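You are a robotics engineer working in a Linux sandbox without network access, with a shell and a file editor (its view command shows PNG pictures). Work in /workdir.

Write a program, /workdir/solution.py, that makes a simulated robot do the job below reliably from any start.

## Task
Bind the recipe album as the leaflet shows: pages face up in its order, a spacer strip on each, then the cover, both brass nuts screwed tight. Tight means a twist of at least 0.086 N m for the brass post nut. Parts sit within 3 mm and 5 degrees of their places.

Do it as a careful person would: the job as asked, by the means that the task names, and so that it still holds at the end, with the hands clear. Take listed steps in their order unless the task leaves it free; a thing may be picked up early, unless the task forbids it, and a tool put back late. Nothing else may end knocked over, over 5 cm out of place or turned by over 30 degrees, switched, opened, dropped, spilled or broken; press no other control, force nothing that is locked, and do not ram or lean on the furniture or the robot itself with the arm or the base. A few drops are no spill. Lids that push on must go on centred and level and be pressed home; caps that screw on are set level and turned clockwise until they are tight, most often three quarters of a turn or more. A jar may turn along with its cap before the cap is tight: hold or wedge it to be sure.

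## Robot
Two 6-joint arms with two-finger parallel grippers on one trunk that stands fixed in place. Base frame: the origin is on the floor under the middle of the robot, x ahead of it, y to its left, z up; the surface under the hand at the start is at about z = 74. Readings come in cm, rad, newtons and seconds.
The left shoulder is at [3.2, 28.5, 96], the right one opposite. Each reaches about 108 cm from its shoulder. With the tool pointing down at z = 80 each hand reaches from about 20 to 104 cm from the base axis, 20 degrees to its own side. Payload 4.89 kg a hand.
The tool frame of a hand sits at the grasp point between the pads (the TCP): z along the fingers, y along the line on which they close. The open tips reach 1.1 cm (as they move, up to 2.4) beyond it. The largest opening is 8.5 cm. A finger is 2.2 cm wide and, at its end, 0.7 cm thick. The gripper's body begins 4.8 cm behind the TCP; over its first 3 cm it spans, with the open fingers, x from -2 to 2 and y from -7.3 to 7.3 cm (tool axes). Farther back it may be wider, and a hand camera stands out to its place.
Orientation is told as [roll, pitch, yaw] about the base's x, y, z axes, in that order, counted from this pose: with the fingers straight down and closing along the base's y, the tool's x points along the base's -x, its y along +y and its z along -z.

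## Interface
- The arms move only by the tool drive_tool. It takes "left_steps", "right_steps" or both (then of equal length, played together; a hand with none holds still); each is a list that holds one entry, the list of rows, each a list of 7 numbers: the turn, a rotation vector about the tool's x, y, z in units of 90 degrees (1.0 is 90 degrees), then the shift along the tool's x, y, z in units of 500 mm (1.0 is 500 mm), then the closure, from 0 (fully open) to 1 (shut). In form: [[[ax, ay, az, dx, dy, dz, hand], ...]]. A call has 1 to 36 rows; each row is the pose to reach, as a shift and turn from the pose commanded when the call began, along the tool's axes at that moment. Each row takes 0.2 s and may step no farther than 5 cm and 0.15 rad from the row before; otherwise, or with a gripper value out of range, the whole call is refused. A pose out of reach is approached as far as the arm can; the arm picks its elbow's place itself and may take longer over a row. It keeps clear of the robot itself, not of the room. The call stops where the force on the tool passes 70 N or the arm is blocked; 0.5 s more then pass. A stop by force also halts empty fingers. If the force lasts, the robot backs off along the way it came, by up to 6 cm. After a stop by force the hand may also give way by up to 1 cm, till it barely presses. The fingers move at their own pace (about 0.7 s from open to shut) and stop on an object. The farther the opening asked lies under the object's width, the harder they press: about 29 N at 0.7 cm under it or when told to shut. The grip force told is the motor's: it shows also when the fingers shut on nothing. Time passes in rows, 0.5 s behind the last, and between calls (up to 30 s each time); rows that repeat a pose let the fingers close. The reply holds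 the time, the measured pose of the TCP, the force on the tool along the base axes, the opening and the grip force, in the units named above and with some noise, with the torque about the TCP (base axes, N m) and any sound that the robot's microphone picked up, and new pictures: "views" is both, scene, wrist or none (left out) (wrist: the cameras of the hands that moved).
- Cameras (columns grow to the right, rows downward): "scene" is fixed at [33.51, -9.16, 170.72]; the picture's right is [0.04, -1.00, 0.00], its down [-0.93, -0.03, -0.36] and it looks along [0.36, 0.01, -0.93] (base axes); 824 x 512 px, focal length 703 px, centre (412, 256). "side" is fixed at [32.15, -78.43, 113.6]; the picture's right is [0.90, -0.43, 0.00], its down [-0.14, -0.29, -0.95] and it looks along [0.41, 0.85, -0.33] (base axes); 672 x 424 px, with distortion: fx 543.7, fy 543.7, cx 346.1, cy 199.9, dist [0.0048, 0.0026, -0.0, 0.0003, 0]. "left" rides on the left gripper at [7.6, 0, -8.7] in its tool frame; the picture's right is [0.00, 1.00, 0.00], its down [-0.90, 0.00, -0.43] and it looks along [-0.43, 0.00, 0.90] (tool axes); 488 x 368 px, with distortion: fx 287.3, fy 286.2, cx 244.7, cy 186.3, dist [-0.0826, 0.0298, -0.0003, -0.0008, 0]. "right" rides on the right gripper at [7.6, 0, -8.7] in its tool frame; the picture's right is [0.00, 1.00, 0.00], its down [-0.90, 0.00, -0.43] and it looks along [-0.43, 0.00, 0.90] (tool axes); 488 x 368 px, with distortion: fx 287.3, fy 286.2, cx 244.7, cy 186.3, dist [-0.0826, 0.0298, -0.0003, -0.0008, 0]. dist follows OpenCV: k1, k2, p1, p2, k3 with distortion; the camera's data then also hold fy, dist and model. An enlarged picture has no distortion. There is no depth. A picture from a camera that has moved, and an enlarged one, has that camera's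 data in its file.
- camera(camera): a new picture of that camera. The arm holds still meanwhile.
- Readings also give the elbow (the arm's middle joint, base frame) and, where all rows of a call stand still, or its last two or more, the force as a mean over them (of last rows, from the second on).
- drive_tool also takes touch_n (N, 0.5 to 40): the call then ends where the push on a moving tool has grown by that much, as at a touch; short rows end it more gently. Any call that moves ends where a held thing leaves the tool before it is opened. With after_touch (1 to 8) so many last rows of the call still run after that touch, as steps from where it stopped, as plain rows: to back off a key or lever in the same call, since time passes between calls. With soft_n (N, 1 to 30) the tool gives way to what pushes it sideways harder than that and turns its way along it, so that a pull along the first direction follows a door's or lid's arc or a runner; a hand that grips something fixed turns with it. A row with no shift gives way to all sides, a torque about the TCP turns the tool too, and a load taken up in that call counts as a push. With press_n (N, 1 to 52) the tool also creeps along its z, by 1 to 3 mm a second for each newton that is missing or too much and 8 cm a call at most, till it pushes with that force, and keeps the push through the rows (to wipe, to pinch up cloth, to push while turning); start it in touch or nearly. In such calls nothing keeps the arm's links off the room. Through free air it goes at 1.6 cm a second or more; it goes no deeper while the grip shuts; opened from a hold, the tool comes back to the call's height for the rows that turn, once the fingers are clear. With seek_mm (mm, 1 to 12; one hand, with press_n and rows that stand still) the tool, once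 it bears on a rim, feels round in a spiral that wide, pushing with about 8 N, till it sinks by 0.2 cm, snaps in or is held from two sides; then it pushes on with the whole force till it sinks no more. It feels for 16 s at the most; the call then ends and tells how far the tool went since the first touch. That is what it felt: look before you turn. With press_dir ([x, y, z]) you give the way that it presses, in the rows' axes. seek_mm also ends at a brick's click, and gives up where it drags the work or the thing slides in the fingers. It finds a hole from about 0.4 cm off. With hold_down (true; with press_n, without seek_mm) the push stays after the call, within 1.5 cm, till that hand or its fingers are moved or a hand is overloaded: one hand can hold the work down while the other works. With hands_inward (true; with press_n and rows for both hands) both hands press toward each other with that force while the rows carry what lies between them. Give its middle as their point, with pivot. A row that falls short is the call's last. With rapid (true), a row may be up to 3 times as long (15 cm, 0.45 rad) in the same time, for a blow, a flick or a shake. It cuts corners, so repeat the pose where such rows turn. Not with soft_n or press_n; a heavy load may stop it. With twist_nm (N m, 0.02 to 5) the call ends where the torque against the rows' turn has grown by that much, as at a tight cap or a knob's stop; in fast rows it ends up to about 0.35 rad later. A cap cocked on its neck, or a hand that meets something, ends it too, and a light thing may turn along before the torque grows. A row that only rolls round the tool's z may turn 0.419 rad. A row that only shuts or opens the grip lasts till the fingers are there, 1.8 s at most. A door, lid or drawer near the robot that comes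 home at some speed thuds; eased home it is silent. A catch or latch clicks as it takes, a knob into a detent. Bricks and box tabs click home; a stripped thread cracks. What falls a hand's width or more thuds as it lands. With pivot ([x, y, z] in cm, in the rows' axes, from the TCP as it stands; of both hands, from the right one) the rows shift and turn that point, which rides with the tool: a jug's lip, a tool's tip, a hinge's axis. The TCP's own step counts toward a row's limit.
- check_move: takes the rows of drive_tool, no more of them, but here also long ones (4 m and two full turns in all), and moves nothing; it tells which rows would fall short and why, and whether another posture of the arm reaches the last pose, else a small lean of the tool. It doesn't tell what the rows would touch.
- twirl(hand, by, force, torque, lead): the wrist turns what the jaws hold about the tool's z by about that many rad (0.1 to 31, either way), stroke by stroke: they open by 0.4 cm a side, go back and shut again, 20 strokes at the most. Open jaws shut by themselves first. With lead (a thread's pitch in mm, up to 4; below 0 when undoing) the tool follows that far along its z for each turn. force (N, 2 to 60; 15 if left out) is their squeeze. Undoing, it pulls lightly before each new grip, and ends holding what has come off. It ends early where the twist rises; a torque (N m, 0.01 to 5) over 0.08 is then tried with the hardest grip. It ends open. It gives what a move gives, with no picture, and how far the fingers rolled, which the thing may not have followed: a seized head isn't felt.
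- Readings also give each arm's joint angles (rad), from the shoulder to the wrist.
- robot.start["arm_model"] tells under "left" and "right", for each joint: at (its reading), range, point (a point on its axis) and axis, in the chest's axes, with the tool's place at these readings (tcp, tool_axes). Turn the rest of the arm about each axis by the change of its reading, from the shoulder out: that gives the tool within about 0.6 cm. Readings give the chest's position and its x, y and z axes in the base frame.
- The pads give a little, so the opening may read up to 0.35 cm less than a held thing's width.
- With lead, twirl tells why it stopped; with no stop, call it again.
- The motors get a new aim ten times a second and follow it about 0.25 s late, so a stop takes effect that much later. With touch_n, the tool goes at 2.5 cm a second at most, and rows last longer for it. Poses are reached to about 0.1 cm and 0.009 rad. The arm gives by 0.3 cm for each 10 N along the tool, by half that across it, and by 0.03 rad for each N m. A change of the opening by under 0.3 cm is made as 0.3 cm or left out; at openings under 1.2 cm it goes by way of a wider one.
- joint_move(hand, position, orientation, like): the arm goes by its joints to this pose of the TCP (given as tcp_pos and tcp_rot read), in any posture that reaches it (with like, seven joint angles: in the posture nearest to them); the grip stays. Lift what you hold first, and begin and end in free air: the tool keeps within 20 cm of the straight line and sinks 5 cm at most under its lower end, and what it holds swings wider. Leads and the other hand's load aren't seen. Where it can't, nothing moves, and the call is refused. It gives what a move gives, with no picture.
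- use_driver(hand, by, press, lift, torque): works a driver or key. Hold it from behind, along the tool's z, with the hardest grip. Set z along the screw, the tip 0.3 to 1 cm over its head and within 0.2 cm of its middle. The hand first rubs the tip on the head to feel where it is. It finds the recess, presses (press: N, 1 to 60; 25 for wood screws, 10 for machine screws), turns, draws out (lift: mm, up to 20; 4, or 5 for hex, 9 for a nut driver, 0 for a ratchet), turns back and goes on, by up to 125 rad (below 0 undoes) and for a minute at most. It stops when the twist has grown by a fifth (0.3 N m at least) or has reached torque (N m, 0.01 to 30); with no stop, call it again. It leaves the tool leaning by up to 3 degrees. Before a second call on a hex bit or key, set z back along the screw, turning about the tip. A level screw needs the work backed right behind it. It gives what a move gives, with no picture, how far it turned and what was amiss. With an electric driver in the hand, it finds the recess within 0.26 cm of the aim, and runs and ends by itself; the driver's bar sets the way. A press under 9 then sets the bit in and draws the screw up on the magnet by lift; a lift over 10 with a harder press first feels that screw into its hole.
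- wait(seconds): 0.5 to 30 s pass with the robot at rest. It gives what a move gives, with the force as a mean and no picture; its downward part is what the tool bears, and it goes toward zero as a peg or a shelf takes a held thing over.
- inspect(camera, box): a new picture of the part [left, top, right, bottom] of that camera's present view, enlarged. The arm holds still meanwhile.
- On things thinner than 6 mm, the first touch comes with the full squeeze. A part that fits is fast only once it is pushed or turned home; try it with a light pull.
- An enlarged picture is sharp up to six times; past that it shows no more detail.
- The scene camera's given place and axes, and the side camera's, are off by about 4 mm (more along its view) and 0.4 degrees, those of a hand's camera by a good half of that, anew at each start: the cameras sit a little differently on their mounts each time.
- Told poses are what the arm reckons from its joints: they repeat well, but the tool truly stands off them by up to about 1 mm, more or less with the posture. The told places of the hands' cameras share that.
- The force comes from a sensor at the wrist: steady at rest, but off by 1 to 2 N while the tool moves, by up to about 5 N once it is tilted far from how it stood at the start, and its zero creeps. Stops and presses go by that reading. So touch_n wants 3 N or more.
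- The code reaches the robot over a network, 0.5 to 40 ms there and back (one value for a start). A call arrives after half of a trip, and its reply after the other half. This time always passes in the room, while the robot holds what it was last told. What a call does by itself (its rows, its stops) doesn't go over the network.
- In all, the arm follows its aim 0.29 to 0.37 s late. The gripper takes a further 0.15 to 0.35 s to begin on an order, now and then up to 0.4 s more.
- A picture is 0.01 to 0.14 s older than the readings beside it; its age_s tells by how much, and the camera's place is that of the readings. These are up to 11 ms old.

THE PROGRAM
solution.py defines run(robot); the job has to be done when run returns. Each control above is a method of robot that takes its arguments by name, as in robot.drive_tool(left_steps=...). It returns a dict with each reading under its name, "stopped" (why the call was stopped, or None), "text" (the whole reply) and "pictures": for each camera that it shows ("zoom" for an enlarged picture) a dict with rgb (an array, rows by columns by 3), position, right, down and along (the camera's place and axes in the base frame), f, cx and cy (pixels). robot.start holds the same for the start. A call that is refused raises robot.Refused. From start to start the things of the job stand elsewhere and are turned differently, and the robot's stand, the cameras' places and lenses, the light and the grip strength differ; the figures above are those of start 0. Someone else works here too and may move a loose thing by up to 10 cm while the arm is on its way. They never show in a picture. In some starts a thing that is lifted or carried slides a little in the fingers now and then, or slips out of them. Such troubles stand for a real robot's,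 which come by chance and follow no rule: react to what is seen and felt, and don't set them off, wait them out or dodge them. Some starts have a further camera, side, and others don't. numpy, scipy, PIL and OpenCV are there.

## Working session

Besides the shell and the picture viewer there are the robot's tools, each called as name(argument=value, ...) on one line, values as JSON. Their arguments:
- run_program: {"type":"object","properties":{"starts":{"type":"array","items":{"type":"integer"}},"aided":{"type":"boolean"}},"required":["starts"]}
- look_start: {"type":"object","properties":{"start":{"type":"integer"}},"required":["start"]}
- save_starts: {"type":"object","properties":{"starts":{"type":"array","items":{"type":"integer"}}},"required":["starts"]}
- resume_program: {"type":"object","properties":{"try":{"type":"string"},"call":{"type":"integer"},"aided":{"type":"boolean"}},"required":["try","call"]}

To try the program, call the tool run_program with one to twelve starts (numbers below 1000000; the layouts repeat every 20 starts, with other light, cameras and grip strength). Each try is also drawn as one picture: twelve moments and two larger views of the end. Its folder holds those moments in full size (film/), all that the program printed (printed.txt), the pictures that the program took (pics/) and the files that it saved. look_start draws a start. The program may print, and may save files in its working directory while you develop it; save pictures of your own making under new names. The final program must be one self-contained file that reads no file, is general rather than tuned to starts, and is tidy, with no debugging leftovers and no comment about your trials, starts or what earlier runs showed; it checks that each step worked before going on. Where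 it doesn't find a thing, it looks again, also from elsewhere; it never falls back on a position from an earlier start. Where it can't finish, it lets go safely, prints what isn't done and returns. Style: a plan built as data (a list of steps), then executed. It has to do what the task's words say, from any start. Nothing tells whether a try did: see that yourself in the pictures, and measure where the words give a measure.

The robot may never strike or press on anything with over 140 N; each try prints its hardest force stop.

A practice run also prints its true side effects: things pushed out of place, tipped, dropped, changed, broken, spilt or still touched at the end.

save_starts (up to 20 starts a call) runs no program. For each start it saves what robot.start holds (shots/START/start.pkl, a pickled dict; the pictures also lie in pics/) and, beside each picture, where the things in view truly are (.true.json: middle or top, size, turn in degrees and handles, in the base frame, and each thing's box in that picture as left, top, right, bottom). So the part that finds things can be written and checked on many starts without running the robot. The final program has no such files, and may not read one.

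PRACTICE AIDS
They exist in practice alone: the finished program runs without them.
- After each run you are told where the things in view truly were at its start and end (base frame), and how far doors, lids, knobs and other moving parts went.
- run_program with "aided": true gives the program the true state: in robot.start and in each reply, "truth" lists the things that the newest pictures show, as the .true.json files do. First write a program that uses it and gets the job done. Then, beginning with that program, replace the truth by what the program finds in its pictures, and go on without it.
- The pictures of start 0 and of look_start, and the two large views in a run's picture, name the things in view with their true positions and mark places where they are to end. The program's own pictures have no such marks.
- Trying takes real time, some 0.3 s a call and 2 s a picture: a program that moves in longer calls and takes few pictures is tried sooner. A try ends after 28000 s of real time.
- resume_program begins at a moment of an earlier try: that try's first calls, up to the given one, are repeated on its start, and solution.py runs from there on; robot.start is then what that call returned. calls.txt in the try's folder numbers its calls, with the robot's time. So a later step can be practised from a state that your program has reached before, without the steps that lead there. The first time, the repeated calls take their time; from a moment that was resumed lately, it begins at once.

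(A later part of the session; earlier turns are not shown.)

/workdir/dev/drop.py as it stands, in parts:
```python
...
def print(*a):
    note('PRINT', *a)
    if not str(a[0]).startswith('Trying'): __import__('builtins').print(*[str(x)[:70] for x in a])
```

View /workdir/runs/038_start215/film.png

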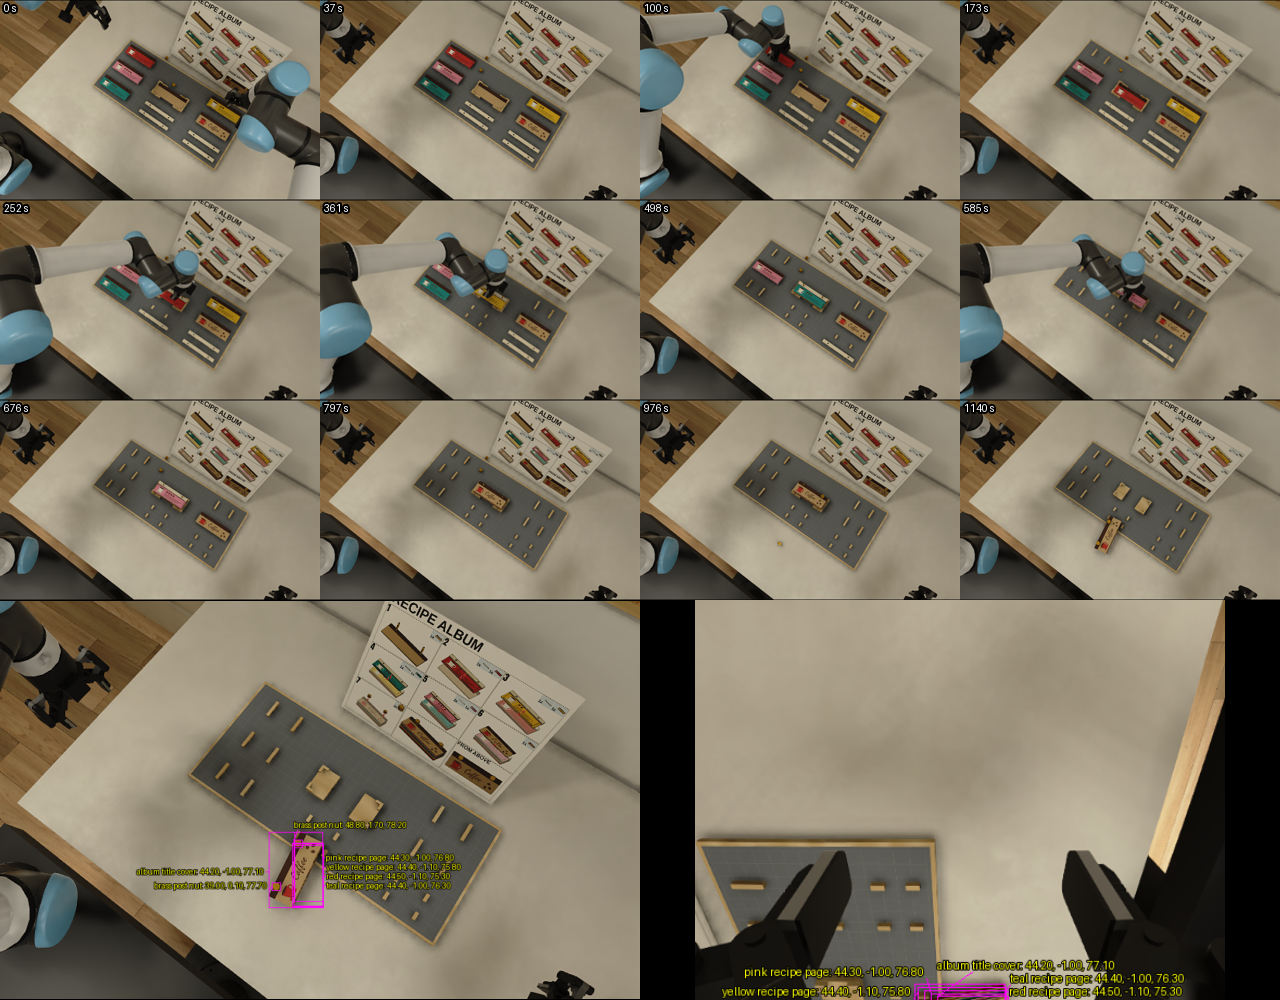

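```bash
cd /workdir && cat src/d_job.py
```

```text
# ---------------------------------------------------------------- the job

TIP_HEIGHT = POSTS[0, 2]
CLEAR = 7.0                     # a TCP this high over the back cover passes over everything
ASTRAY = 1.2                    # a sheet that is this far from where it lay has left its risers
ON_POST = 0.5                   # a hole that is seen this near a post has the post in it
HOLDS = (0, -2.4, 2.4, -5.6, 5.6)       # places along a sheet at which to grip it
GRIP_LEAN = 0.16                # fingers that lean more ride over an edge that lies on something
GRAZE = 0.3                     # a box ends this far under a surface that things may lie on
RAKE_PATH = [(0, 1), (-1.8, 1), (0, 1), (0, 0.1), (-1.3, 0.1)]      # x and z from the page's spine
LYING_SLACK = np.array([1.0, 1.0, 0.02, 0.002, 0.002, 0.1])
HELD_SLACK = np.array([0.2, 0.7, 0.1, 0.05, 0.02, 0.03])
LAID_SLACK = np.array([0.3, 0.5, 0.5, 0.05, 0.025, 0.05])


class Binder:
    """Knows where things are and carries out the steps of the plan."""

    def __init__(self, robot):
        self.robot = robot
        self.hands = {name: Hand(robot, name) for name in ("left", "right")}
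        self.scene = Camera(robot, "scene")
        self.board = frame((65, 0, TABLE_Z + BOARD_THICK))
        self.cradle = None          # the album in the board's frame
        self.homes = {}             # where each kind of sheet lay on risers, in the board's frame
        self.album = self.leaflet = self.order = None
        self.stack = 0.0            # height of what has been laid on the back cover
        self.blanks = []            # places at which a closer look found nothing
        self.holds_left = HOLDS     # those that have just failed come last
        self.working = None         # the hand that put the last part on
        self.begun = None           # the post to which a nut was last taken

    # Finding things

    def lift_clear(self, hand):
        hand.rise(self.board[2, 3] + ALBUM_RISE + CLEAR)

    def clear_hands(self):
        for hand in self.hands.values():
            self.lift_clear(hand)
            hand.park()

    def overview(self):
        """Take a picture of the whole table and find the board in it."""
        self.clear_hands()
        view = self.scene.look()
        board = self.board
        for half, cell in (((45, 65), 0.5), ((22, 40), 0.2)):
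            yaws = np.radians(np.arange(-10, 11)) * 10 * cell ** 2
            score, board = find_pattern(view, BOARD_PATTERN, board, half, yaws, cell)[0]
        if score < 0.3:
            raise Trouble("the board is not in view")
        self.board = board
        if self.cradle is not None:
            self.album = board @ self.cradle
        return view

    def search(self, name, finder):
        """What finder makes out in the overview, or else from a hand high over the board."""
        found = finder(self.overview())
        for hand in self.hands.values():
            if not found:
                hand.move(self.across(hand, self.board, (5, 22 * hand.side, 28)))
                found = finder(hand.camera.look())
                hand.park()
        if not found:
            raise Trouble(f"no {name} is in view")
        return found

    def doubts(self, point):
        return sum(np.linalg.norm(point - blank) < 2 for blank in self.blanks)

    def loose_sheets(self, view, kind, count):
        """Rough poses of up to that many sheets of a kind; those on the board count for more."""
        yaws = np.radians(np.arange(-90, 270 if kind.holes else 90, 3))
        found = find_pattern(view, kind.pattern, raised(self.board, RISER + RELIEF), (30, 45),
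                             yaws, 0.3, count + 30)
        found.sort(key=lambda find: -find[0] * (1 + self.on_board(find[1][:3, 3])))
        return [pose for score, pose in found
                if score > kind.least_score and not self.on_leaflet(view, pose)][:count]

    def on_board(self, point):
        return np.all(np.abs(carried(inverse(self.board), point)[:2]) < np.add(BOARD_HALF, 0.4))

    def on_leaflet(self, view, pose):
        up, across, _ = view.onto(self.leaflet, pose[:3, 3])
        return up > 2 and abs(across) < LEAFLET_SIZE[1] / 2 + 1

    def nearer_hand(self, *points):
        return min(self.hands.values(),
                   key=lambda hand: max(hand.stretch(tool_pose(point)) for point in points))

    def across(self, hand, sheet, point):
        """The tool's pose at a point of a sheet's frame, with the jaws closing across the sheet."""
        return sheet @ tool_pose(point, -hand.side * np.pi / 2)

    def album_boxes(self):
        """Boxes round the cradle, the stack and the posts with room for their nuts."""
        stack = (-2.8, -HALF_LENGTH, -5), (2.8, HALF_LENGTH, self.stack - GRAZE)
        posts = [(tip - (NUT_RADIUS, NUT_RADIUS, 5), tip + (NUT_RADIUS, NUT_RADIUS, 0.4))
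                 for tip in POSTS]
        return [(self.album, low, high) for low, high in (*CRADLE_ENDS, stack, *posts)]

    def riser_boxes(self):
        return [(self.board @ home, (-x, y0, -2), (x, y1, -RELIEF))
                for kind in KINDS.values() for x in [max(kind.width / 2, 1.2)]
                for home in self.homes[kind.name] for y0, y1 in RISER_SPANS]

    def find_album(self):
        view = self.overview()
        self.scene.balance(view, self.board)
        score, album = find_pattern(view, ALBUM_PATTERN, raised(self.board, ALBUM_RISE), (18, 36),
                                    np.radians(np.arange(-20, 21)), 0.2)[0]
        if score < 0.5:
            raise Trouble("the back cover is not in view")
        self.album, self.cradle = album, inverse(self.board) @ album

    def post_sightings(self, hand, posts=(0, 1)):
        """For each post an enlarged picture, the edges in it and its tip."""
        whole = hand.camera.look()
        tips = carried(self.album, POSTS)
        views = {post: hand.camera.enlarge(whole, tips[post], 1.3) for post in posts}
        return [(view, post_edges(view, tips[post]), POSTS[post]) for post, view in views.items()]

    def fit_album(self, camera, sightings, mount_slack=1e-4):
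        """Fit the album's pose and the camera's mount to sightings of the posts."""
        mount = camera.mount

        def misses(trial):
            camera.mount = mount @ nudge(trial[3:])
            album = self.album @ turned((*trial[:2], 0), trial[2])
            return np.concatenate([overhang(view, carried(album, POST_BODY + tip), *edges)
                                   for view, edges, tip in sightings])

        yaw_slack = 0.05 if len(sightings) > 1 else 1e-4
        slack = np.append([1.0, 1.0, yaw_slack], np.repeat([0.25, 0.005], 3) * mount_slack)
        change = best_fit(misses, best_fit(misses, np.zeros(9), slack, 0.3), slack, 0.05)
        if np.mean(np.abs(misses(change)) < 0.08) < 0.8:
            camera.mount = mount
            raise Trouble("the posts don't show clearly")
        self.album = self.album @ turned((*change[:2], 0), change[2])

    def sight_posts(self, hand, x, posts=(0, 1)):
        """Measure the album from where this hand is going to stand when it threads a part on."""
        self.album = at_height(self.album, hand.album_z)
        y = POSTS[list(posts), 1].mean()
        for height in (CLEAR, TIP_HEIGHT + 2.2):
            hand.move(self.across(hand, self.album, (x, y, height)), opening=WIDE_OPEN)
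        self.fit_album(hand.camera, self.post_sightings(hand, posts))
        self.lift_clear(hand)

    def feel_height(self, hand, x, y, expected):
        """Lower the shut fingers onto a spot of the album: its height over the back cover."""
        reach = finger_reach(0)
        start, end = (self.across(hand, self.album, (x, y, height + reach))
                      for height in (max(expected, SHOULDER) + 1.2, expected - 1))
        hand.rise(start[2, 3])
        if hand.opening > 0:
            self.lift_clear(hand)
            hand.jaws(0)
        hand.move(start)
        if not hand.feel(end):
            raise Trouble("the fingers did not meet the album")
        return hand.pose[2, 3] - reach - self.album[2, 3]

    def floor_under(self, hand, point):
        return hand.album_z - ALBUM_RISE - (0 if self.on_board(point) else BOARD_THICK)

    def gauge(self, name):
        """Feel the back cover's height and learn from the posts how this hand's camera sits."""
        hand = self.hands[name]
        overview = self.overview()
        rough = self.album
        hand.move(self.across(hand, rough, (0, 0, 13)), opening=WIDE_OPEN)
        view = hand.camera.look()
        hand.camera.balance(view, self.board)
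        score, self.album = find_pattern(view, ALBUM_PATTERN, rough, (8, 13),
                                         np.radians(np.arange(-4, 4.1, 0.5)), 0.1)[0]
        if score < 0.5:
            raise Trouble("the back cover is not under the hand")
        sightings = self.post_sightings(hand)
        low = self.across(hand, self.album, (1, 0, TIP_HEIGHT + 2.4))
        for turn in (3.1, 0):
            hand.move(low @ turned((0, 0, 0), -hand.side * turn))
            sightings += self.post_sightings(hand)
        self.album = raised(self.album, self.feel_height(hand, 1, 0, 0))
        hand.album_z = self.album[2, 3]
        self.fit_album(hand.camera, sightings, mount_slack=1.0)
        shift = frame(self.album[:3, 3] - rough[:3, 3])
        self.scene.mount = inverse(overview.told) @ shift @ overview.pose
        self.board = shift @ self.board

    def read_leaflet(self):
        overview = self.overview()
        hand = self.nearer_hand(self.board[:3, 3])
        hand.move(self.board @ tool_pose((-4, 0, 37), pitch=-0.75))
        view = hand.camera.look()
        self.leaflet = locate_leaflet(view, self.board)
        self.order = read_order(view, self.leaflet)
        for kind in KINDS.values():
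            sheets = self.loose_sheets(overview, kind, 1 if kind.holes else len(self.order))
            self.homes[kind.name] = [inverse(self.board) @ sheet for sheet in sheets]

    # Laying the sheets

    def lay(self, name, loose=1):
        """Add a sheet to the stack; loose is how many of its kind are left."""
        kind = KINDS[name]
        hand = self.bring(kind, *self.find_sheets(kind, loose))
        self.check_layer(hand, kind)
        for _ in range(4):
            if self.settle(hand, self.stack + kind.thick):
                self.stack += kind.thick
                self.working, self.blanks = hand, []
                return
            self.check_layer(hand, kind)
        raise Trouble(f"the {kind.name} does not go down")

    def bring(self, kind, rough, *others):
        """Get a sheet onto the posts: the hand that did it."""
        home = self.free_home(kind, rough, others)
        hand = self.nearer_hand(rough[:3, 3], home[:3, 3])
        if gap(rough, home)[0] > ASTRAY:
            fallen = self.sight_sheet(hand, kind, rough)
            if fallen[2, 2] > 0.97 and np.all(self.off_posts(kind, fallen) < (ON_POST, 1.0, -0.4)):
                self.sight_posts(hand, POSTS[0, 0] - kind.holes)
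                return hand
            if not kind.holes:
                fallen = self.rest_strip(hand, fallen)
            held = self.take_sheet(hand, kind, fallen)
            hand.put(home @ inverse(held))
            self.lift_clear(hand)
            rough = home
        self.sight_posts(hand, POSTS[0, 0] - kind.holes)
        held = self.take_sheet(hand, kind, self.sight_sheet(hand, kind, rough))
        self.thread(hand, kind, self.examine_hold(hand, kind, held))
        return hand

    def find_sheets(self, kind, loose):
        """Rough poses of the loose sheets of a kind, beginning with the one to take.

        A strip that is missing may stand on its edge against the posts, where it hardly shows.
        """
        def finder(view):
            return sorted(self.loose_sheets(view, kind, loose + len(self.blanks)),
                          key=lambda sheet: (self.doubts(sheet[:3, 3]), gap(sheet, self.album)[0]))

        found = finder(self.overview())
        counted = found[:1] + [sheet for sheet in found[1:]
                               if gap(sheet, self.free_home(kind, sheet, []))[0] < ASTRAY]
        if sum(self.on_board(s[:3, 3]) and not self.doubts(s[:3, 3]) for s in counted) == loose:
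            return found
        if not kind.holes:
            self.rake_groove(self.working)
        return self.search(kind.name, finder)

    def free_home(self, kind, sheet, others):
        """The nearest free risers for a sheet: one that has fallen is laid back on them first."""
        homes = [self.board @ home for home in self.homes[kind.name]]
        free = [home for home in homes if all(gap(home, other)[0] > ASTRAY for other in others)]
        return min(free, key=lambda home: gap(home, sheet)[0], default=sheet)

    def seat(self, kind, height):
        """The pose of a sheet on the posts, with its underside this high over the back cover."""
        return self.album @ frame((POSTS[0, 0] - kind.holes, 0, height + kind.thick))

    def landing(self, kind):
        """The height at which fingers that hold such a sheet come down on the stack."""
        return self.stack + (RELIEF if kind.holes == 0 else 0)

    def sight_sheet(self, hand, kind, rough):
        """Look at a sheet from two sides: its pose."""
        views = []
        for x in (-np.copysign(7, rough[0, 0]), 0):
            hand.move(self.across(hand, rough, (x, 0, CLEAR + 1)), opening=WIDE_OPEN)
            views.append(hand.camera.look())
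        sheet = locate_sheet(views, kind, rough)
        if sheet is None:
            self.blanks.append(rough[:3, 3])
            raise Trouble(f"the {kind.name} is not where it was")
        for rise in (RISER, 0):
            top = self.floor_under(hand, sheet[:3, 3]) + rise + kind.thick
            if abs(sheet[2, 3] - top) < 0.25 and abs(sheet[2, :2]) @ (kind.width, 15) < 0.35:
                level = turned((*sheet[:2, 3], top), yaw_of(sheet))
                return fit_sheet(views[1:], kind, level, LYING_SLACK)[1]
        return sheet

    def rest_strip(self, hand, strip):
        """Have a strip that has fallen onto the top page lie flat on its print: its pose."""
        def flat(pose):
            return turned((*pose[:2, 3], hand.album_z + self.stack + 2 * RELIEF), yaw_of(pose))

        on_page = inverse(self.album) @ strip
        x, y, _ = on_page[:3, 3]
        if not (-HALF_WIDTH < x < POSTS[0, 0] - ON_POST and abs(y) < 5 and on_page[1, 1] > 0.99):
            return strip
        if x > RELIEF_MIDDLE + RELIEF_WIDTH / 2 - 0.4:
            self.rake_groove(hand)
            strip = self.sight_sheet(hand, KINDS["strip"], flat(strip))
        return flat(strip)

    def rake_groove(self, hand):
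        """With one pad, topple what lies between the posts and the print, and pull it onto that."""
        opening = 2 * HALF_WIDTH + 1.1
        self.sight_posts(hand, POSTS[0, 0])
        spot = (POSTS[0, 0] + 0.15 - opening / 2, 0, self.stack + finger_reach(opening) - 0.3)
        if hand.approach(self.across(hand, self.album, spot), opening, press=0):
            start = hand.pose
            for x, z in RAKE_PATH:
                hand.feel(frame(self.album[:3, :3] @ (x, 0, z)) @ start, step=0.3)

    def off_posts(self, kind, sheet):
        """How far a sheet's holes are from the tips of the posts: across, along and above."""
        holes = carried(inverse(self.album) @ sheet, [(kind.holes, y, 0) for y in POSTS[:, 1]])
        return np.append(np.abs(holes - POSTS)[:, :2].max(axis=0), holes[:, 2].mean() - TIP_HEIGHT)

    def take_sheet(self, hand, kind, sheet):
        """Grip a sheet and lift it: its pose in the tool's frame.

        It is held by its long edges, from the height of the lower one if it leans; a page that
        isn't on its risers, by its raised print.
        """
        x, width, depth = 0, kind.width, kind.thick + 0.25
        rise = sheet[2, 3] - kind.thick - self.floor_under(hand, sheet[:3, 3])
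        if kind.colour not in PAGE_COLOURS:
            lean = np.arctan2(sheet[2, 0], sheet[2, 2])
            lean -= np.clip(lean, -GRIP_LEAN, GRIP_LEAN)
            sheet = raised(sheet @ turned((0, 0, 0), pitch=lean), -np.sin(abs(lean)) * width / 2)
            width *= np.cos(lean)
        elif abs(rise - RISER) > 0.05 or sheet[2, 2] < np.cos(0.01):
            x, width, depth = RELIEF_MIDDLE, RELIEF_WIDTH, 0.2
        for y in self.holds_left:
            grasp = self.across(hand, sheet, (x, y, finger_reach(width) - depth))
            if (self.has_room(grasp, width) and self.has_room(grasp, width + 1.0)
                    and hand.approach(grasp, width + 1.0)):
                break
        else:
            self.push_along(hand, sheet)
            raise Trouble(f"there was no room for the fingers beside the {kind.name}")
        self.holds_left = sorted(self.holds_left, key=lambda other: other == y)
        hand.grip(width)
        held = inverse(hand.pose) @ sheet
        dip = abs(sheet[2, :2]) @ (kind.width / 2, HALF_LENGTH + abs(y))
        hand.rise(hand.album_z + TIP_HEIGHT + 0.9 + finger_reach(width) + dip, step=1.5)
        self.holds_left = HOLDS
        return held

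    def has_room(self, tool, opening):
        boxes = self.album_boxes() + self.riser_boxes()
        return clearance(raised(tool, GRAZE), opening, boxes) > 0.15

    def push_along(self, hand, sheet):
        """Push a sheet over the board by one end, till the other is out from beside the album."""
        out = -carried(inverse(sheet), self.album[:3, 3])[1]
        way = np.copysign(1, out)
        stroke = way * max(5.6 - abs(out), 2.6)
        for x in (0, -0.7, 0.7, -1.4, 1.4, -2.1, 2.1):
            behind = carried(sheet, (x, -way * (HALF_LENGTH + 1.3), 0))
            start = at_height(tool_pose(behind, yaw_of(sheet)),
                              self.floor_under(hand, behind) + finger_reach(0) - 0.25)
            if (all(self.has_room(start @ frame((0, y, 0)), 0) for y in np.linspace(0, stroke, 6))
                    and hand.approach(start, 0, press=-0.12)):
                hand.feel(hand.aim @ frame((0, stroke, 0)), step=0.4)
                return

    def examine_hold(self, hand, kind, held):
        """Look at the held sheet over the album, in front of the posts: how the hand holds it."""
        before_posts = self.album @ frame((-1.1, 3 * hand.side, 0))
        hand.move(at_height(before_posts @ inverse(held), hand.aim[2, 3]))
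        share, sheet = fit_sheet([hand.camera.look()], kind, hand.pose @ held, HELD_SLACK)
        held = inverse(hand.pose) @ sheet
        if share < 0.55 or abs(held[0, 3]) > 3.4 or not hand.holds():
            raise Trouble(f"the {kind.name} has slipped")
        return held

    def thread(self, hand, kind, held):
        """Lower the held sheet over the posts and let it go."""
        def lower_to(height):
            target = self.seat(kind, height) @ inverse(held)
            touched = hand.feel(target, step=0.15)
            return not touched or hand.pose[2, 3] < target[2, 3] + 0.1 or not hand.holds()

        hand.move(self.seat(kind, TIP_HEIGHT + 0.9) @ inverse(held), step=2)
        for radius in (PLAY, 2 * PLAY, 2 * PLAY, 3 * PLAY, None):
            if lower_to(SHOULDER + 0.25):
                break
            if radius is None:
                raise Trouble(f"the {kind.name} did not go over the posts")
            hand.stir([radius], press=0.1)
        under = finger_reach(hand.read("opening")) - held[2, 3] - kind.thick
        for attempt in range(3):
            if not hand.holds():
                break
            if attempt:
                hand.move(self.seat(kind, SHOULDER + 0.25) @ inverse(held), step=0.3)
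            hand.stir([PLAY])
            if lower_to(self.landing(kind) + max(under, 0)):
                break
        hand.release()

    def check_layer(self, hand, kind):
        """See that the sheet is on both posts; feel for it where the picture doesn't tell."""
        seat = self.seat(kind, self.stack)
        self.lift_clear(hand)
        hand.move(at_height(self.across(hand, seat, (0, 0, 0)), hand.aim[2, 3]), opening=WIDE_OPEN)
        share, sheet = fit_sheet([hand.camera.look()], kind, seat, LAID_SLACK)
        if share > 0.35:
            there = self.off_posts(kind, sheet)[0] < ON_POST
        else:
            there = self.feel_height(hand, HALF_WIDTH - 0.1, 0, self.stack) > self.stack + 0.07
        if not there:
            raise Trouble(f"the {kind.name} is not on the posts")

    def jog(self, hand, tip):
        """Shift the album about in its cradle by a post, so that nothing rests on the walls."""
        pinch = self.across(hand, self.album, tip + UP * (finger_reach(0) - 0.9))
        hand.rise(pinch[2, 3] + 1.5)
        hand.move(raised(pinch, 1.5), opening=1.8)
        hand.feel(pinch, step=0.4)
        hand.jaws(0)
        hand.stir([1.5 * PLAY])
        hand.jaws(1.8)

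    def settle(self, hand, top):
        """Feel beside both posts whether the stack is down to this height; free it where not."""
        down = True
        for tip in POSTS:
            height = self.feel_height(hand, tip[0], 0.64 * tip[1], top)
            if height > TIP_HEIGHT - 0.1:
                raise Trouble("a sheet lies on top of the posts")
            if height > top + 0.1:
                down = False
                hand.stir([2 * PLAY, PLAY], press=0.15)
                if height < CRADLE_TOP + 0.6:
                    self.jog(hand, tip)
        return down
```

```bash
cd /workdir && sed -n 575,698p runs/038_start215/calls.txt | tr '\n' ';' | cut -c1-4500; python3 - <<'E'
from PIL import Image
n=['683_zoom','686_zoom','690_zoom','695_zoom','701_left','702_zoom']
W=Image.new('RGB',(1200,800))
for i,k in enumerate(n):
    W.paste(Image.open(f'runs/038_start215/pics/{k}.png').convert('RGB').resize((400,400)),(i%3*400,i//3*400))
W.save('/tmp/m215.png')
E
cat dev/mkres.py; cat dev/build.sh
```

```text
575 912.0 s drive_tool;576 913.1 s drive_tool;577 914.4 s drive_tool;578 927.6 s twirl;579 928.7 s drive_tool;580 930.2 s drive_tool;581 936.3 s drive_tool;582 938.5 s drive_tool;583 939.6 s drive_tool;584 943.5 s drive_tool;585 943.5 s camera;586 947.6 s drive_tool;587 947.6 s camera;588 947.6 s inspect;589 949.3 s drive_tool;590 949.4 s camera;591 949.4 s inspect;592 953.2 s drive_tool;593 954.6 s drive_tool;594 954.7 s camera;595 954.7 s inspect;596 956.5 s drive_tool;597 958.5 s drive_tool;598 960.0 s drive_tool;599 961.7 s drive_tool;600 964.8 s drive_tool;601 966.2 s drive_tool;602 968.3 s drive_tool;603 969.6 s drive_tool;604 971.1 s drive_tool;605 972.6 s drive_tool;606 976.0 s drive_tool;607 976.0 s camera;608 980.2 s drive_tool;609 980.2 s camera;610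 980.2 s inspect;611 981.7 s drive_tool;612 981.7 s camera;613 981.7 s inspect;614 988.8 s drive_tool;615 990.3 s drive_tool;616 990.3 s camera;617 990.3 s inspect;618 992.1 s drive_tool;619 994.2 s drive_tool;620 995.5 s drive_tool;621 996.8 s drive_tool;622 1004.6 s drive_tool;623 1005.5 s drive_tool;624 1008.2 s drive_tool;625 1009.3 s drive_tool;626 1010.3 s drive_tool;627 1012.6 s drive_tool;628 1013.9 s drive_tool;629 1015.4 s drive_tool;630 1017.0 s drive_tool;631 1024.3 s drive_tool;632 1024.3 s camera;633 1028.5 s drive_tool;634 1028.5 s camera;635 1028.5 s inspect;636 1030.2 s drive_tool;637 1030.2 s camera;638 1030.2 s inspect;639 1034.7 s drive_tool;640 1035.8 s drive_tool;641 1035.8 s camera;642 1035.8 s inspect;643 1037.0 s drive_tool;644 1040.2 s drive_tool;645 1041.7 s drive_tool;646 1041.7 s camera;647 1041.7 s inspect;648 1042.8 s drive_tool;649 1044.9 s drive_tool;650 1046.4 s drive_tool;651 1048.3 s drive_tool;652 1051.6 s drive_tool;653 1051.6 s camera;654 1051.6 s inspect;655 1053.1 s drive_tool;656 1055.3 s drive_tool;657 1058.4 s drive_tool;658 1060.0 s drive_tool;659 1063.1 s drive_tool;660 1064.4 s drive_tool;661 1067.5 s drive_tool;662 1068.7 s drive_tool;663 1071.8 s drive_tool;664 1073.0 s drive_tool;665 1074.0 s drive_tool;666 1077.7 s drive_tool;667 1080.6 s drive_tool;668 1081.6 s drive_tool;669 1082.9 s drive_tool;670 1084.2 s drive_tool;671 1087.5 s drive_tool;672 1090.8 s drive_tool;673 1092.0 s drive_tool;674 1093.1 s drive_tool;675 1096.4 s drive_tool;676 1097.7 s drive_tool;677 1098.8 s drive_tool;678 1102.0 s drive_tool;679 1103.3 s drive_tool;680 1104.4 s drive_tool;681 1107.7 s drive_tool;682 1109.0 s drive_tool;683 1110.0 s drive_tool;684 1113.3 s drive_tool;685 1114.6 s drive_tool;686 1115.7 s drive_tool;687 1118.9 s drive_tool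;688 1120.2 s drive_tool;689 1121.3 s drive_tool;690 1124.6 s drive_tool;691 1125.8 s drive_tool;692 1126.9 s drive_tool;693 1130.2 s drive_tool;694 1131.5 s drive_tool;695 1132.6 s drive_tool;696 1135.8 s drive_tool;697 1137.1 s drive_tool;698 1140.4 s drive_tool;
# mkres.py RUN CALL NSTEPS : solution.py that carries on from the step which began after that call
import sys,pickle,base64,os
run,call,n=sys.argv[1],int(sys.argv[2]),int(sys.argv[3])
aim,st=pickle.load(open(f'runs/{run}/rec.pkl','rb'))['states'][call]
open('dev/res.py','w').write(f'''
import base64
def dev_run(robot):
    st = pickle.loads(base64.b64decode({base64.b64encode(pickle.dumps(st))!r}))
    b = Binder(robot); vars(b).update(st['b']); b.scene.mount, b.scene.grey = st['scene']; b.working = b.hands['left']
    b.homes = {{(KINDS[k].name if k in KINDS else k): v for k, v in b.homes.items()}}
    for k, h in b.hands.items(): (h.camera.mount, h.camera.grey), h.album_z = st['hands'][k]
    plan = binding_plan(b.order); i = [s.aim for s in plan].index({aim!r})
    print(execute(b, plan[i:i + {n}] + FINISH))
''')
os.system('dev/build.sh rec res')
#!/bin/bash
# usage: build.sh [extra files...]   (no arguments: the clean program)
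cd /workdir
python3 - "$@" <<'P'
import sys
r=lambda n: open(f'src/{n}.py').read().strip('\n')
s='\n\n\n'.join([r('a_head'),r('b_vision'),r('c_hand'),r('d_job')+'\n\n'+r('e_nuts'),r('f_plan')])+'\n'
open('dev/clean.py','w').write(s)
for f in sys.argv[1:]: s+='\n'+open(f'dev/{f}.py').read()
open('solution.py','w').write(s); compile(s,'s','exec'); print(len(open('dev/clean.py').read().split('\n')),'lines')
P
```

View /tmp/m215.png

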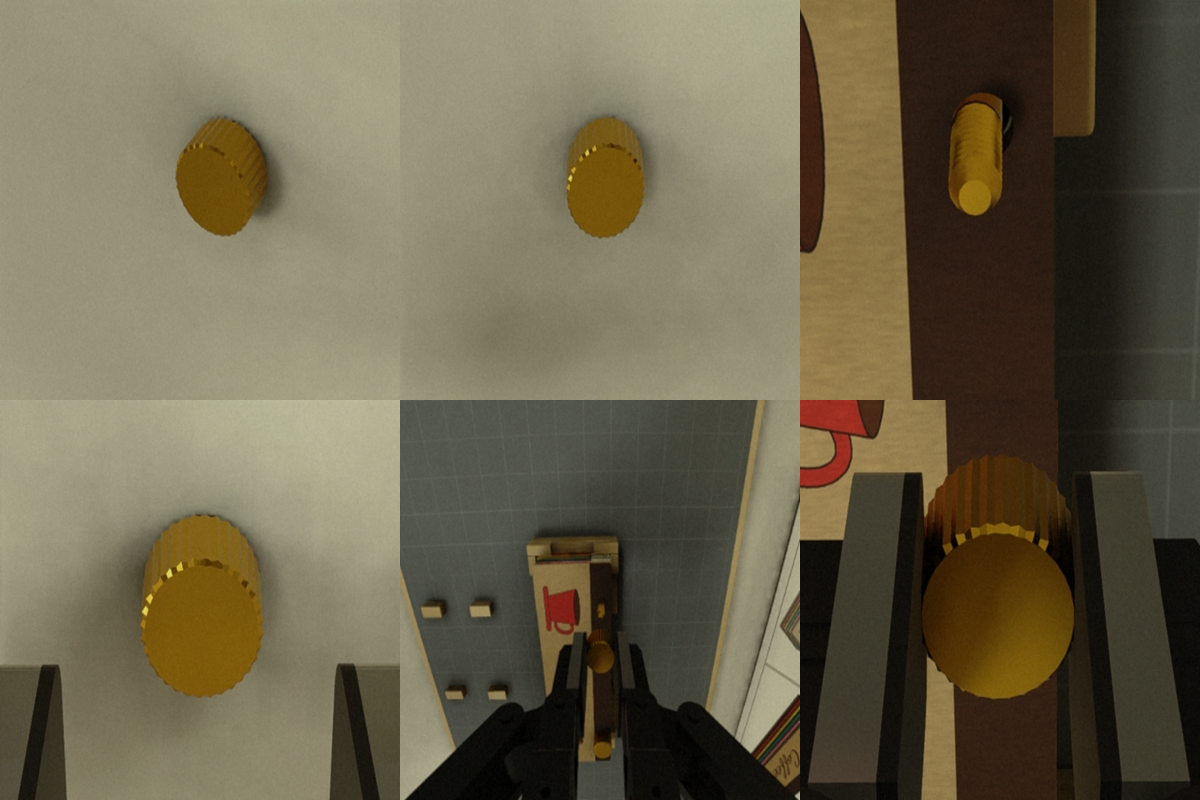

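```bash
cd /workdir && cp solution.py /tmp/solution_037.py && cat > solution.py <<'E'
def run(robot):
    for k in ("tcp_pos","tcp_rot","contact_force","wrist_torque","opening","grasp_force"):
        print(k, robot.start["left_"+k])
    print(robot.start["stopped"])
    robot.camera(camera="left")
    robot.inspect(camera="left", box=[195,180,295,280])
E
python3 - <<'E'
import json
for k in ('689_left','694_left','701_left'):
    print(k, json.load(open(f'/workdir/runs/038_start215/pics/{k}.json')))
E
cat dev/rec.py; ls runs | tail -60 | tr '\n' ' '
```

```text
689_left {'position': [66.42, 13.77, 90.58], 'right': [0.9999, -0.0125, -0.0003], 'down': [-0.0111, -0.902, 0.4316], 'along': [-0.0057, -0.4315, -0.9021], 'f': 287.3, 'cx': 244.7, 'cy': 186.3, 'fy': 286.2, 'dist': [-0.0826, 0.0298, -0.0003, -0.0008, 0], 'model': 'radial', 'age_s': 0.113}
694_left {'position': [31.5, 0.15, 88.28], 'right': [-0.0026, 1.0, -0.0037], 'down': [0.9018, 0.004, 0.432], 'along': [0.4321, -0.0021, -0.9018], 'f': 287.3, 'cx': 244.7, 'cy': 186.3, 'fy': 286.2, 'dist': [-0.0826, 0.0298, -0.0003, -0.0008, 0], 'model': 'radial', 'age_s': 0.119}
701_left {'position': [66.03, 13.59, 94.0], 'right': [0.9999, -0.013, 0.0051], 'down': [-0.014, -0.9051, 0.4249], 'along': [-0.0008, -0.4249, -0.9053], 'f': 287.3, 'cx': 244.7, 'cy': 186.3, 'fy': 286.2, 'dist': [-0.0826, 0.0298, -0.0003, -0.0008, 0], 'model': 'radial', 'age_s': 0.115}


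# ======== development recorder
import pickle, time, sys, traceback, copy
np.set_printoptions(precision=2, suppress=True, linewidth=200)
LOG = []
def note(*a):
    LOG.append(' '.join(str(x) for x in a))
def P(pose):
    return 'None' if pose is None else f"{pose[:3,3]} r{np.degrees(Rotation.from_matrix(pose[:3,:3]).as_rotvec()).round(1)}"
def tool_angles(pose): return Rotation.from_matrix(pose[:3, :3] @ FINGERS_DOWN).as_euler("xyz")[::-1]
class Rec:
    def __init__(s, robot):
        s.r = robot; s.Refused = robot.Refused; s.start = robot.start; s.calls = [('start', {}, s.slim(robot.start))]; s.t0 = time.time(); s.clock = 0
    def slim(s, rep):
        d = dict(rep); d['pictures'] = {c: dict({k: v for k, v in p.items() if k != 'rgb'}, png=cv2.imencode('.png', p['rgb'], [cv2.IMWRITE_PNG_COMPRESSION, 1])[1].tobytes() if KEEP else None, key=int(np.asarray(p['rgb'], np.int64).sum())) for c, p in rep.get('pictures', {}).items()}
        return d
    def __getattr__(s, name):
        def call(**kw):
            who = [f.name for f in traceback.extract_stack()[:-1] if f.name not in ('<genexpr>', 'w', 'drive', 'travel', '<dictcomp>', '<listcomp>')][-2:]
            try: rep = getattr(s.r, name)(**kw)
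            except s.Refused as e:
                note('  REFUSED', name, who, e); s.calls.append((name, kw, str(e))); raise
            s.calls.append((name, kw, s.slim(rep))); s.clock = rep.get('clock', s.clock)
            h = kw.get('hand') or next((k[:-6] for k in kw if k.endswith('_steps')), None)
            if h and h + '_tcp_pos' in rep:
                note(f"  #{len(s.calls)-1} {rep['clock']} {h[0]} {'.'.join(who)} p{rep[h+'_tcp_pos']} r{rep[h+'_tcp_rot']} F{rep[h+'_contact_force']} T{rep[h+'_wrist_torque']} op {rep[h+'_opening']}", ('STOP ' + rep['stopped'][:150]) if rep['stopped'] else '')
            elif name in ('camera', 'inspect'): note(f"  #{len(s.calls)-1} {name} {kw['camera']} {who[0]}")
            return rep
        return call
KEEP = False
def wrap(owner, name, show):
    f = owner[name] if isinstance(owner, dict) else getattr(owner, name)
    def w(*a, **k):
        r = f(*a, **k)
        try: note('    >', name, show(r, *a))
        except Exception as e: note('    >', name, 'show failed', e)
        return r
    if isinstance(owner, dict): owner[name] = w
    else: setattr(owner, name, w)
G = globals()
wrap(G, 'fit_sheet', lambda r, v, k, g, s: f"{k.name} zs{s[2]} {P(r[1])} guess {P(g)} share {r[0]:.2f}")
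wrap(G, 'locate_sheet', lambda r, *a: P(r))
wrap(G, 'locate_nut', lambda r, v, n: 'None' if r is None else f"{r[:3,3]} axis {r[:3,2]} near {n}")
wrap(G, 'refit_nut', lambda r, v, n, s: f"{None if r is None else r[:3,3]} guess {n[:3,3]} share {fit_nut([v], n, np.append(s, [1e-3] * 3))[0]:.2f}")
wrap(G, 'locate_leaflet', lambda r, *a: P(r))
wrap(Binder, 'fit_album', lambda r, b, c, *a: f"{P(b.album)} mount {P(c.mount)}")
wrap(Binder, 'feel_height', lambda r, b, h, x, y, e: f"y {y} felt {r:.2f} expected {e:.2f}")
wrap(Binder, 'overview', lambda r, b: P(b.board))
wrap(Binder, 'loose_nuts', lambda r, *a: np.array(r).round(1).tolist())
wrap(Binder, 'plan_grasp', lambda r, *a: 'None' if r is None else f"{r[0][:3,3]} ypr {np.degrees(tool_angles(r[0])).round()} w {r[1]}")
_execute = execute
STATES = {}
def state_of(b):
    d = {k: copy.deepcopy(v) for k, v in vars(b).items() if k not in ('robot', 'hands', 'scene', 'working', 'other_holds')}
    cam = lambda c: (c.mount.copy(), c.grey.copy())
    return dict(b=d, scene=cam(b.scene), hands={n: (cam(h.camera), h.album_z) for n, h in b.hands.items()})
def execute(binder, plan):
    def logged(step):
        def action(b, *a):
            n = len(b.robot.calls) - 1
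            note(f"== {step.aim} after call {n} clock {b.robot.clock} real {time.time()-b.robot.t0:.0f}"); STATES[n] = (step.aim, state_of(b))
            try: return step.action(b, *a)
            except Trouble as e: note('!! TROUBLE', e); raise
        return step._replace(action=action)
    return _execute(binder, [logged(s) for s in dev_plan(plan)])
def dev_plan(plan): return plan
_run = run
def dev_run(robot): _run(robot)
def run(robot):
    rec = Rec(robot)
    try: dev_run(rec)
    except Exception: note(traceback.format_exc()); print(traceback.format_exc()[-200:])
    finally:
        print('clock', rec.clock, 'real', round(time.time() - rec.t0), 'calls', len(rec.calls))
        if 'REPLAY' not in G:
            open('log.txt', 'w').write('\n'.join(LOG)); pickle.dump(dict(calls=rec.calls, states=STATES), open('rec.pkl', 'wb'))
028_start92 028_start94 029_start102 029_start81 029_start83 029_start86 029_start89 029_start92 029_start94 029_start95 029_start97 029_start98 030_start102 030_start54 030_start65 030_start86 030_start92 030_start95 030_start97 030_start98 031_start103 031_start104 031_start106 031_start107 031_start109 031_start54 031_start92 031_start98 032_start92 033_start98 034_start106 035_start107 035_start110 035_start111 035_start112 035_start113 035_start114 035_start116 035_start98 036_start111 037_start200 037_start201 037_start202 037_start203 037_start204 037_start205 037_start206 037_start207 037_start208 037_start209 038_start210 038_start211 038_start212 038_start213 038_start214 038_start215 038_start216 038_start217 038_start218 038_start219 
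```

resume_program(try="038_start215", call=656)

```text
start 215: the program ran to its end; ended at 1055 s after 2 calls; force stops 0; side effects: ra nut0 is still touched; picture: runs/039_start215/film.png
truly, at the start (base frame, cm): red recipe page middle [72.7, 24.0, 76.1], turned -90.0 degrees; spacer strip middle [55.5, 1.0, 76.0], turned -90.0 degrees; yellow recipe page middle [72.7, -22.0, 76.1], turned -90.0 degrees; spacer strip middle [51.0, 1.0, 76.0], turned -90.0 degrees; teal recipe page middle [53.3, 24.0, 76.1], turned -90.0 degrees; spacer strip middle [55.5, -22.0, 76.0], turned -90.0 degrees; pink recipe page middle [63.0, 24.0, 76.1], turned -90.0 degrees; spacer strip middle [51.0, -22.0, 76.0], turned -90.0 degrees; album title cover middle [63.5, -22.0, 76.0], turned -90.0 degrees; brass post nut middle [79.6, 13.5, 74.8], turned -99.0 degrees; brass post nut middle [69.6, 2.8, 75.6], turned -6.0 degrees; album leaflet middle [91.9, -7.8, 87.3], turned -92.0 degrees; album back cover middle [64.0, 1.0, 77.9], turned -90.0 degrees; grey project board middle [63.0, 1.0, 75.5], turned -90.0 degrees
truly, at the end (base frame, cm): red recipe page middle [64.0, 1.1, 76.8], turned -90.0 degrees; spacer strip middle [66.1, 1.1, 76.9], turned -90.0 degrees; yellow recipe page middle [64.1, 1.1, 77.3], turned -90.0 degrees; spacer strip middle [66.1, 1.1, 77.4], turned -90.0 degrees; teal recipe page middle [64.1, 1.0, 77.8], turned -90.0 degrees; spacer strip middle [66.1, 1.1, 77.9], turned -90.0 degrees; pink recipe page middle [64.1, 1.1, 78.3], turned -90.0 degrees; spacer strip middle [66.1, 1.1, 78.4], turned -90.0 degrees; album title cover middle [64.1, 1.1, 78.7], turned -90.0 degrees; brass post nut middle [66.1, 6.0,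 80.1], turned 164.0 degrees; brass post nut middle [66.1, -3.9, 79.3], turned -110.0 degrees; album back cover middle [64.1, 1.1, 77.9], turned -90.0 degrees; grey project board middle [63.0, 1.0, 75.5], turned -90.0 degrees; album leaflet middle [91.9, -7.8, 87.3], turned -92.0 degrees
tcp_pos [66.09, 5.9, 82.22]
tcp_rot [0.003, 0.006, -1.581]
contact_force [0.5, 1.3, 0.0]
wrist_torque [-0.14, 0.06, 0.0]
opening 1.56
grasp_force 21.3
stopped in row 8 (left hand): the force on the tool changed by as much as was asked; the commanded pose now lies on the row's line, as far along as the tool got
```

resume_program(try="038_start215", call=664, aided=true)

```text
start 215: the program ran to its end; ended at 1073 s after 2 calls; force stops 0; side effects: ra nut0 is still touched; picture: runs/040_start215/film.png
truly, at the start (base frame, cm): red recipe page middle [72.7, 24.0, 76.1], turned -90.0 degrees; spacer strip middle [55.5, 1.0, 76.0], turned -90.0 degrees; yellow recipe page middle [72.7, -22.0, 76.1], turned -90.0 degrees; spacer strip middle [51.0, 1.0, 76.0], turned -90.0 degrees; teal recipe page middle [53.3, 24.0, 76.1], turned -90.0 degrees; spacer strip middle [55.5, -22.0, 76.0], turned -90.0 degrees; pink recipe page middle [63.0, 24.0, 76.1], turned -90.0 degrees; spacer strip middle [51.0, -22.0, 76.0], turned -90.0 degrees; album title cover middle [63.5, -22.0, 76.0], turned -90.0 degrees; brass post nut middle [79.6, 13.5, 74.8], turned -99.0 degrees; brass post nut middle [69.6, 2.8, 75.6], turned -6.0 degrees; album leaflet middle [91.9, -7.8, 87.3], turned -92.0 degrees; album back cover middle [64.0, 1.0, 77.9], turned -90.0 degrees; grey project board middle [63.0, 1.0, 75.5], turned -90.0 degrees
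truly, at the end (base frame, cm): red recipe page middle [64.0, 1.0, 76.8], turned -90.0 degrees; spacer strip middle [66.1, 1.0, 76.9], turned -90.0 degrees; yellow recipe page middle [64.1, 1.1, 77.3], turned -90.0 degrees; spacer strip middle [66.1, 1.0, 77.4], turned -90.0 degrees; teal recipe page middle [64.1, 1.0, 77.8], turned -90.0 degrees; spacer strip middle [66.1, 1.0, 77.9], turned -90.0 degrees; pink recipe page middle [64.1, 1.0, 78.3], turned -90.0 degrees; spacer strip middle [66.1, 1.1, 78.4], turned -90.0 degrees; album title cover middle [64.1, 1.1, 78.7], turned -90.0 degrees; brass post nut middle [66.1, 6.0, 79.8], turned 164.0 degrees; brass post nut middle [66.1, -4.0, 79.3], turned -109.0 degrees; album back cover middle [64.1, 1.0, 77.9], turned -90.0 degrees; grey project board middle [63.0, 1.0, 75.5], turned -90.0 degrees; album leaflet middle [91.9, -7.8, 87.3], turned -92.0 degrees
tcp_pos [66.03, 5.9, 81.91]
tcp_rot [0.003, 0.0, -1.59]
contact_force [0.4, 0.7, 0.3]
wrist_torque [-0.11, 0.0, -0.01]
opening 1.56
grasp_force 21.3
stopped in row 4 (left hand): the force on the tool changed by as much as was asked; the commanded pose now lies on the row's line, as far along as the tool got
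```

```bash
cd /workdir && grep -h -A0 "start_nut" runs/035_start1*/log.txt | cut -c1-210 | head -50
```

```text
(no output)
```

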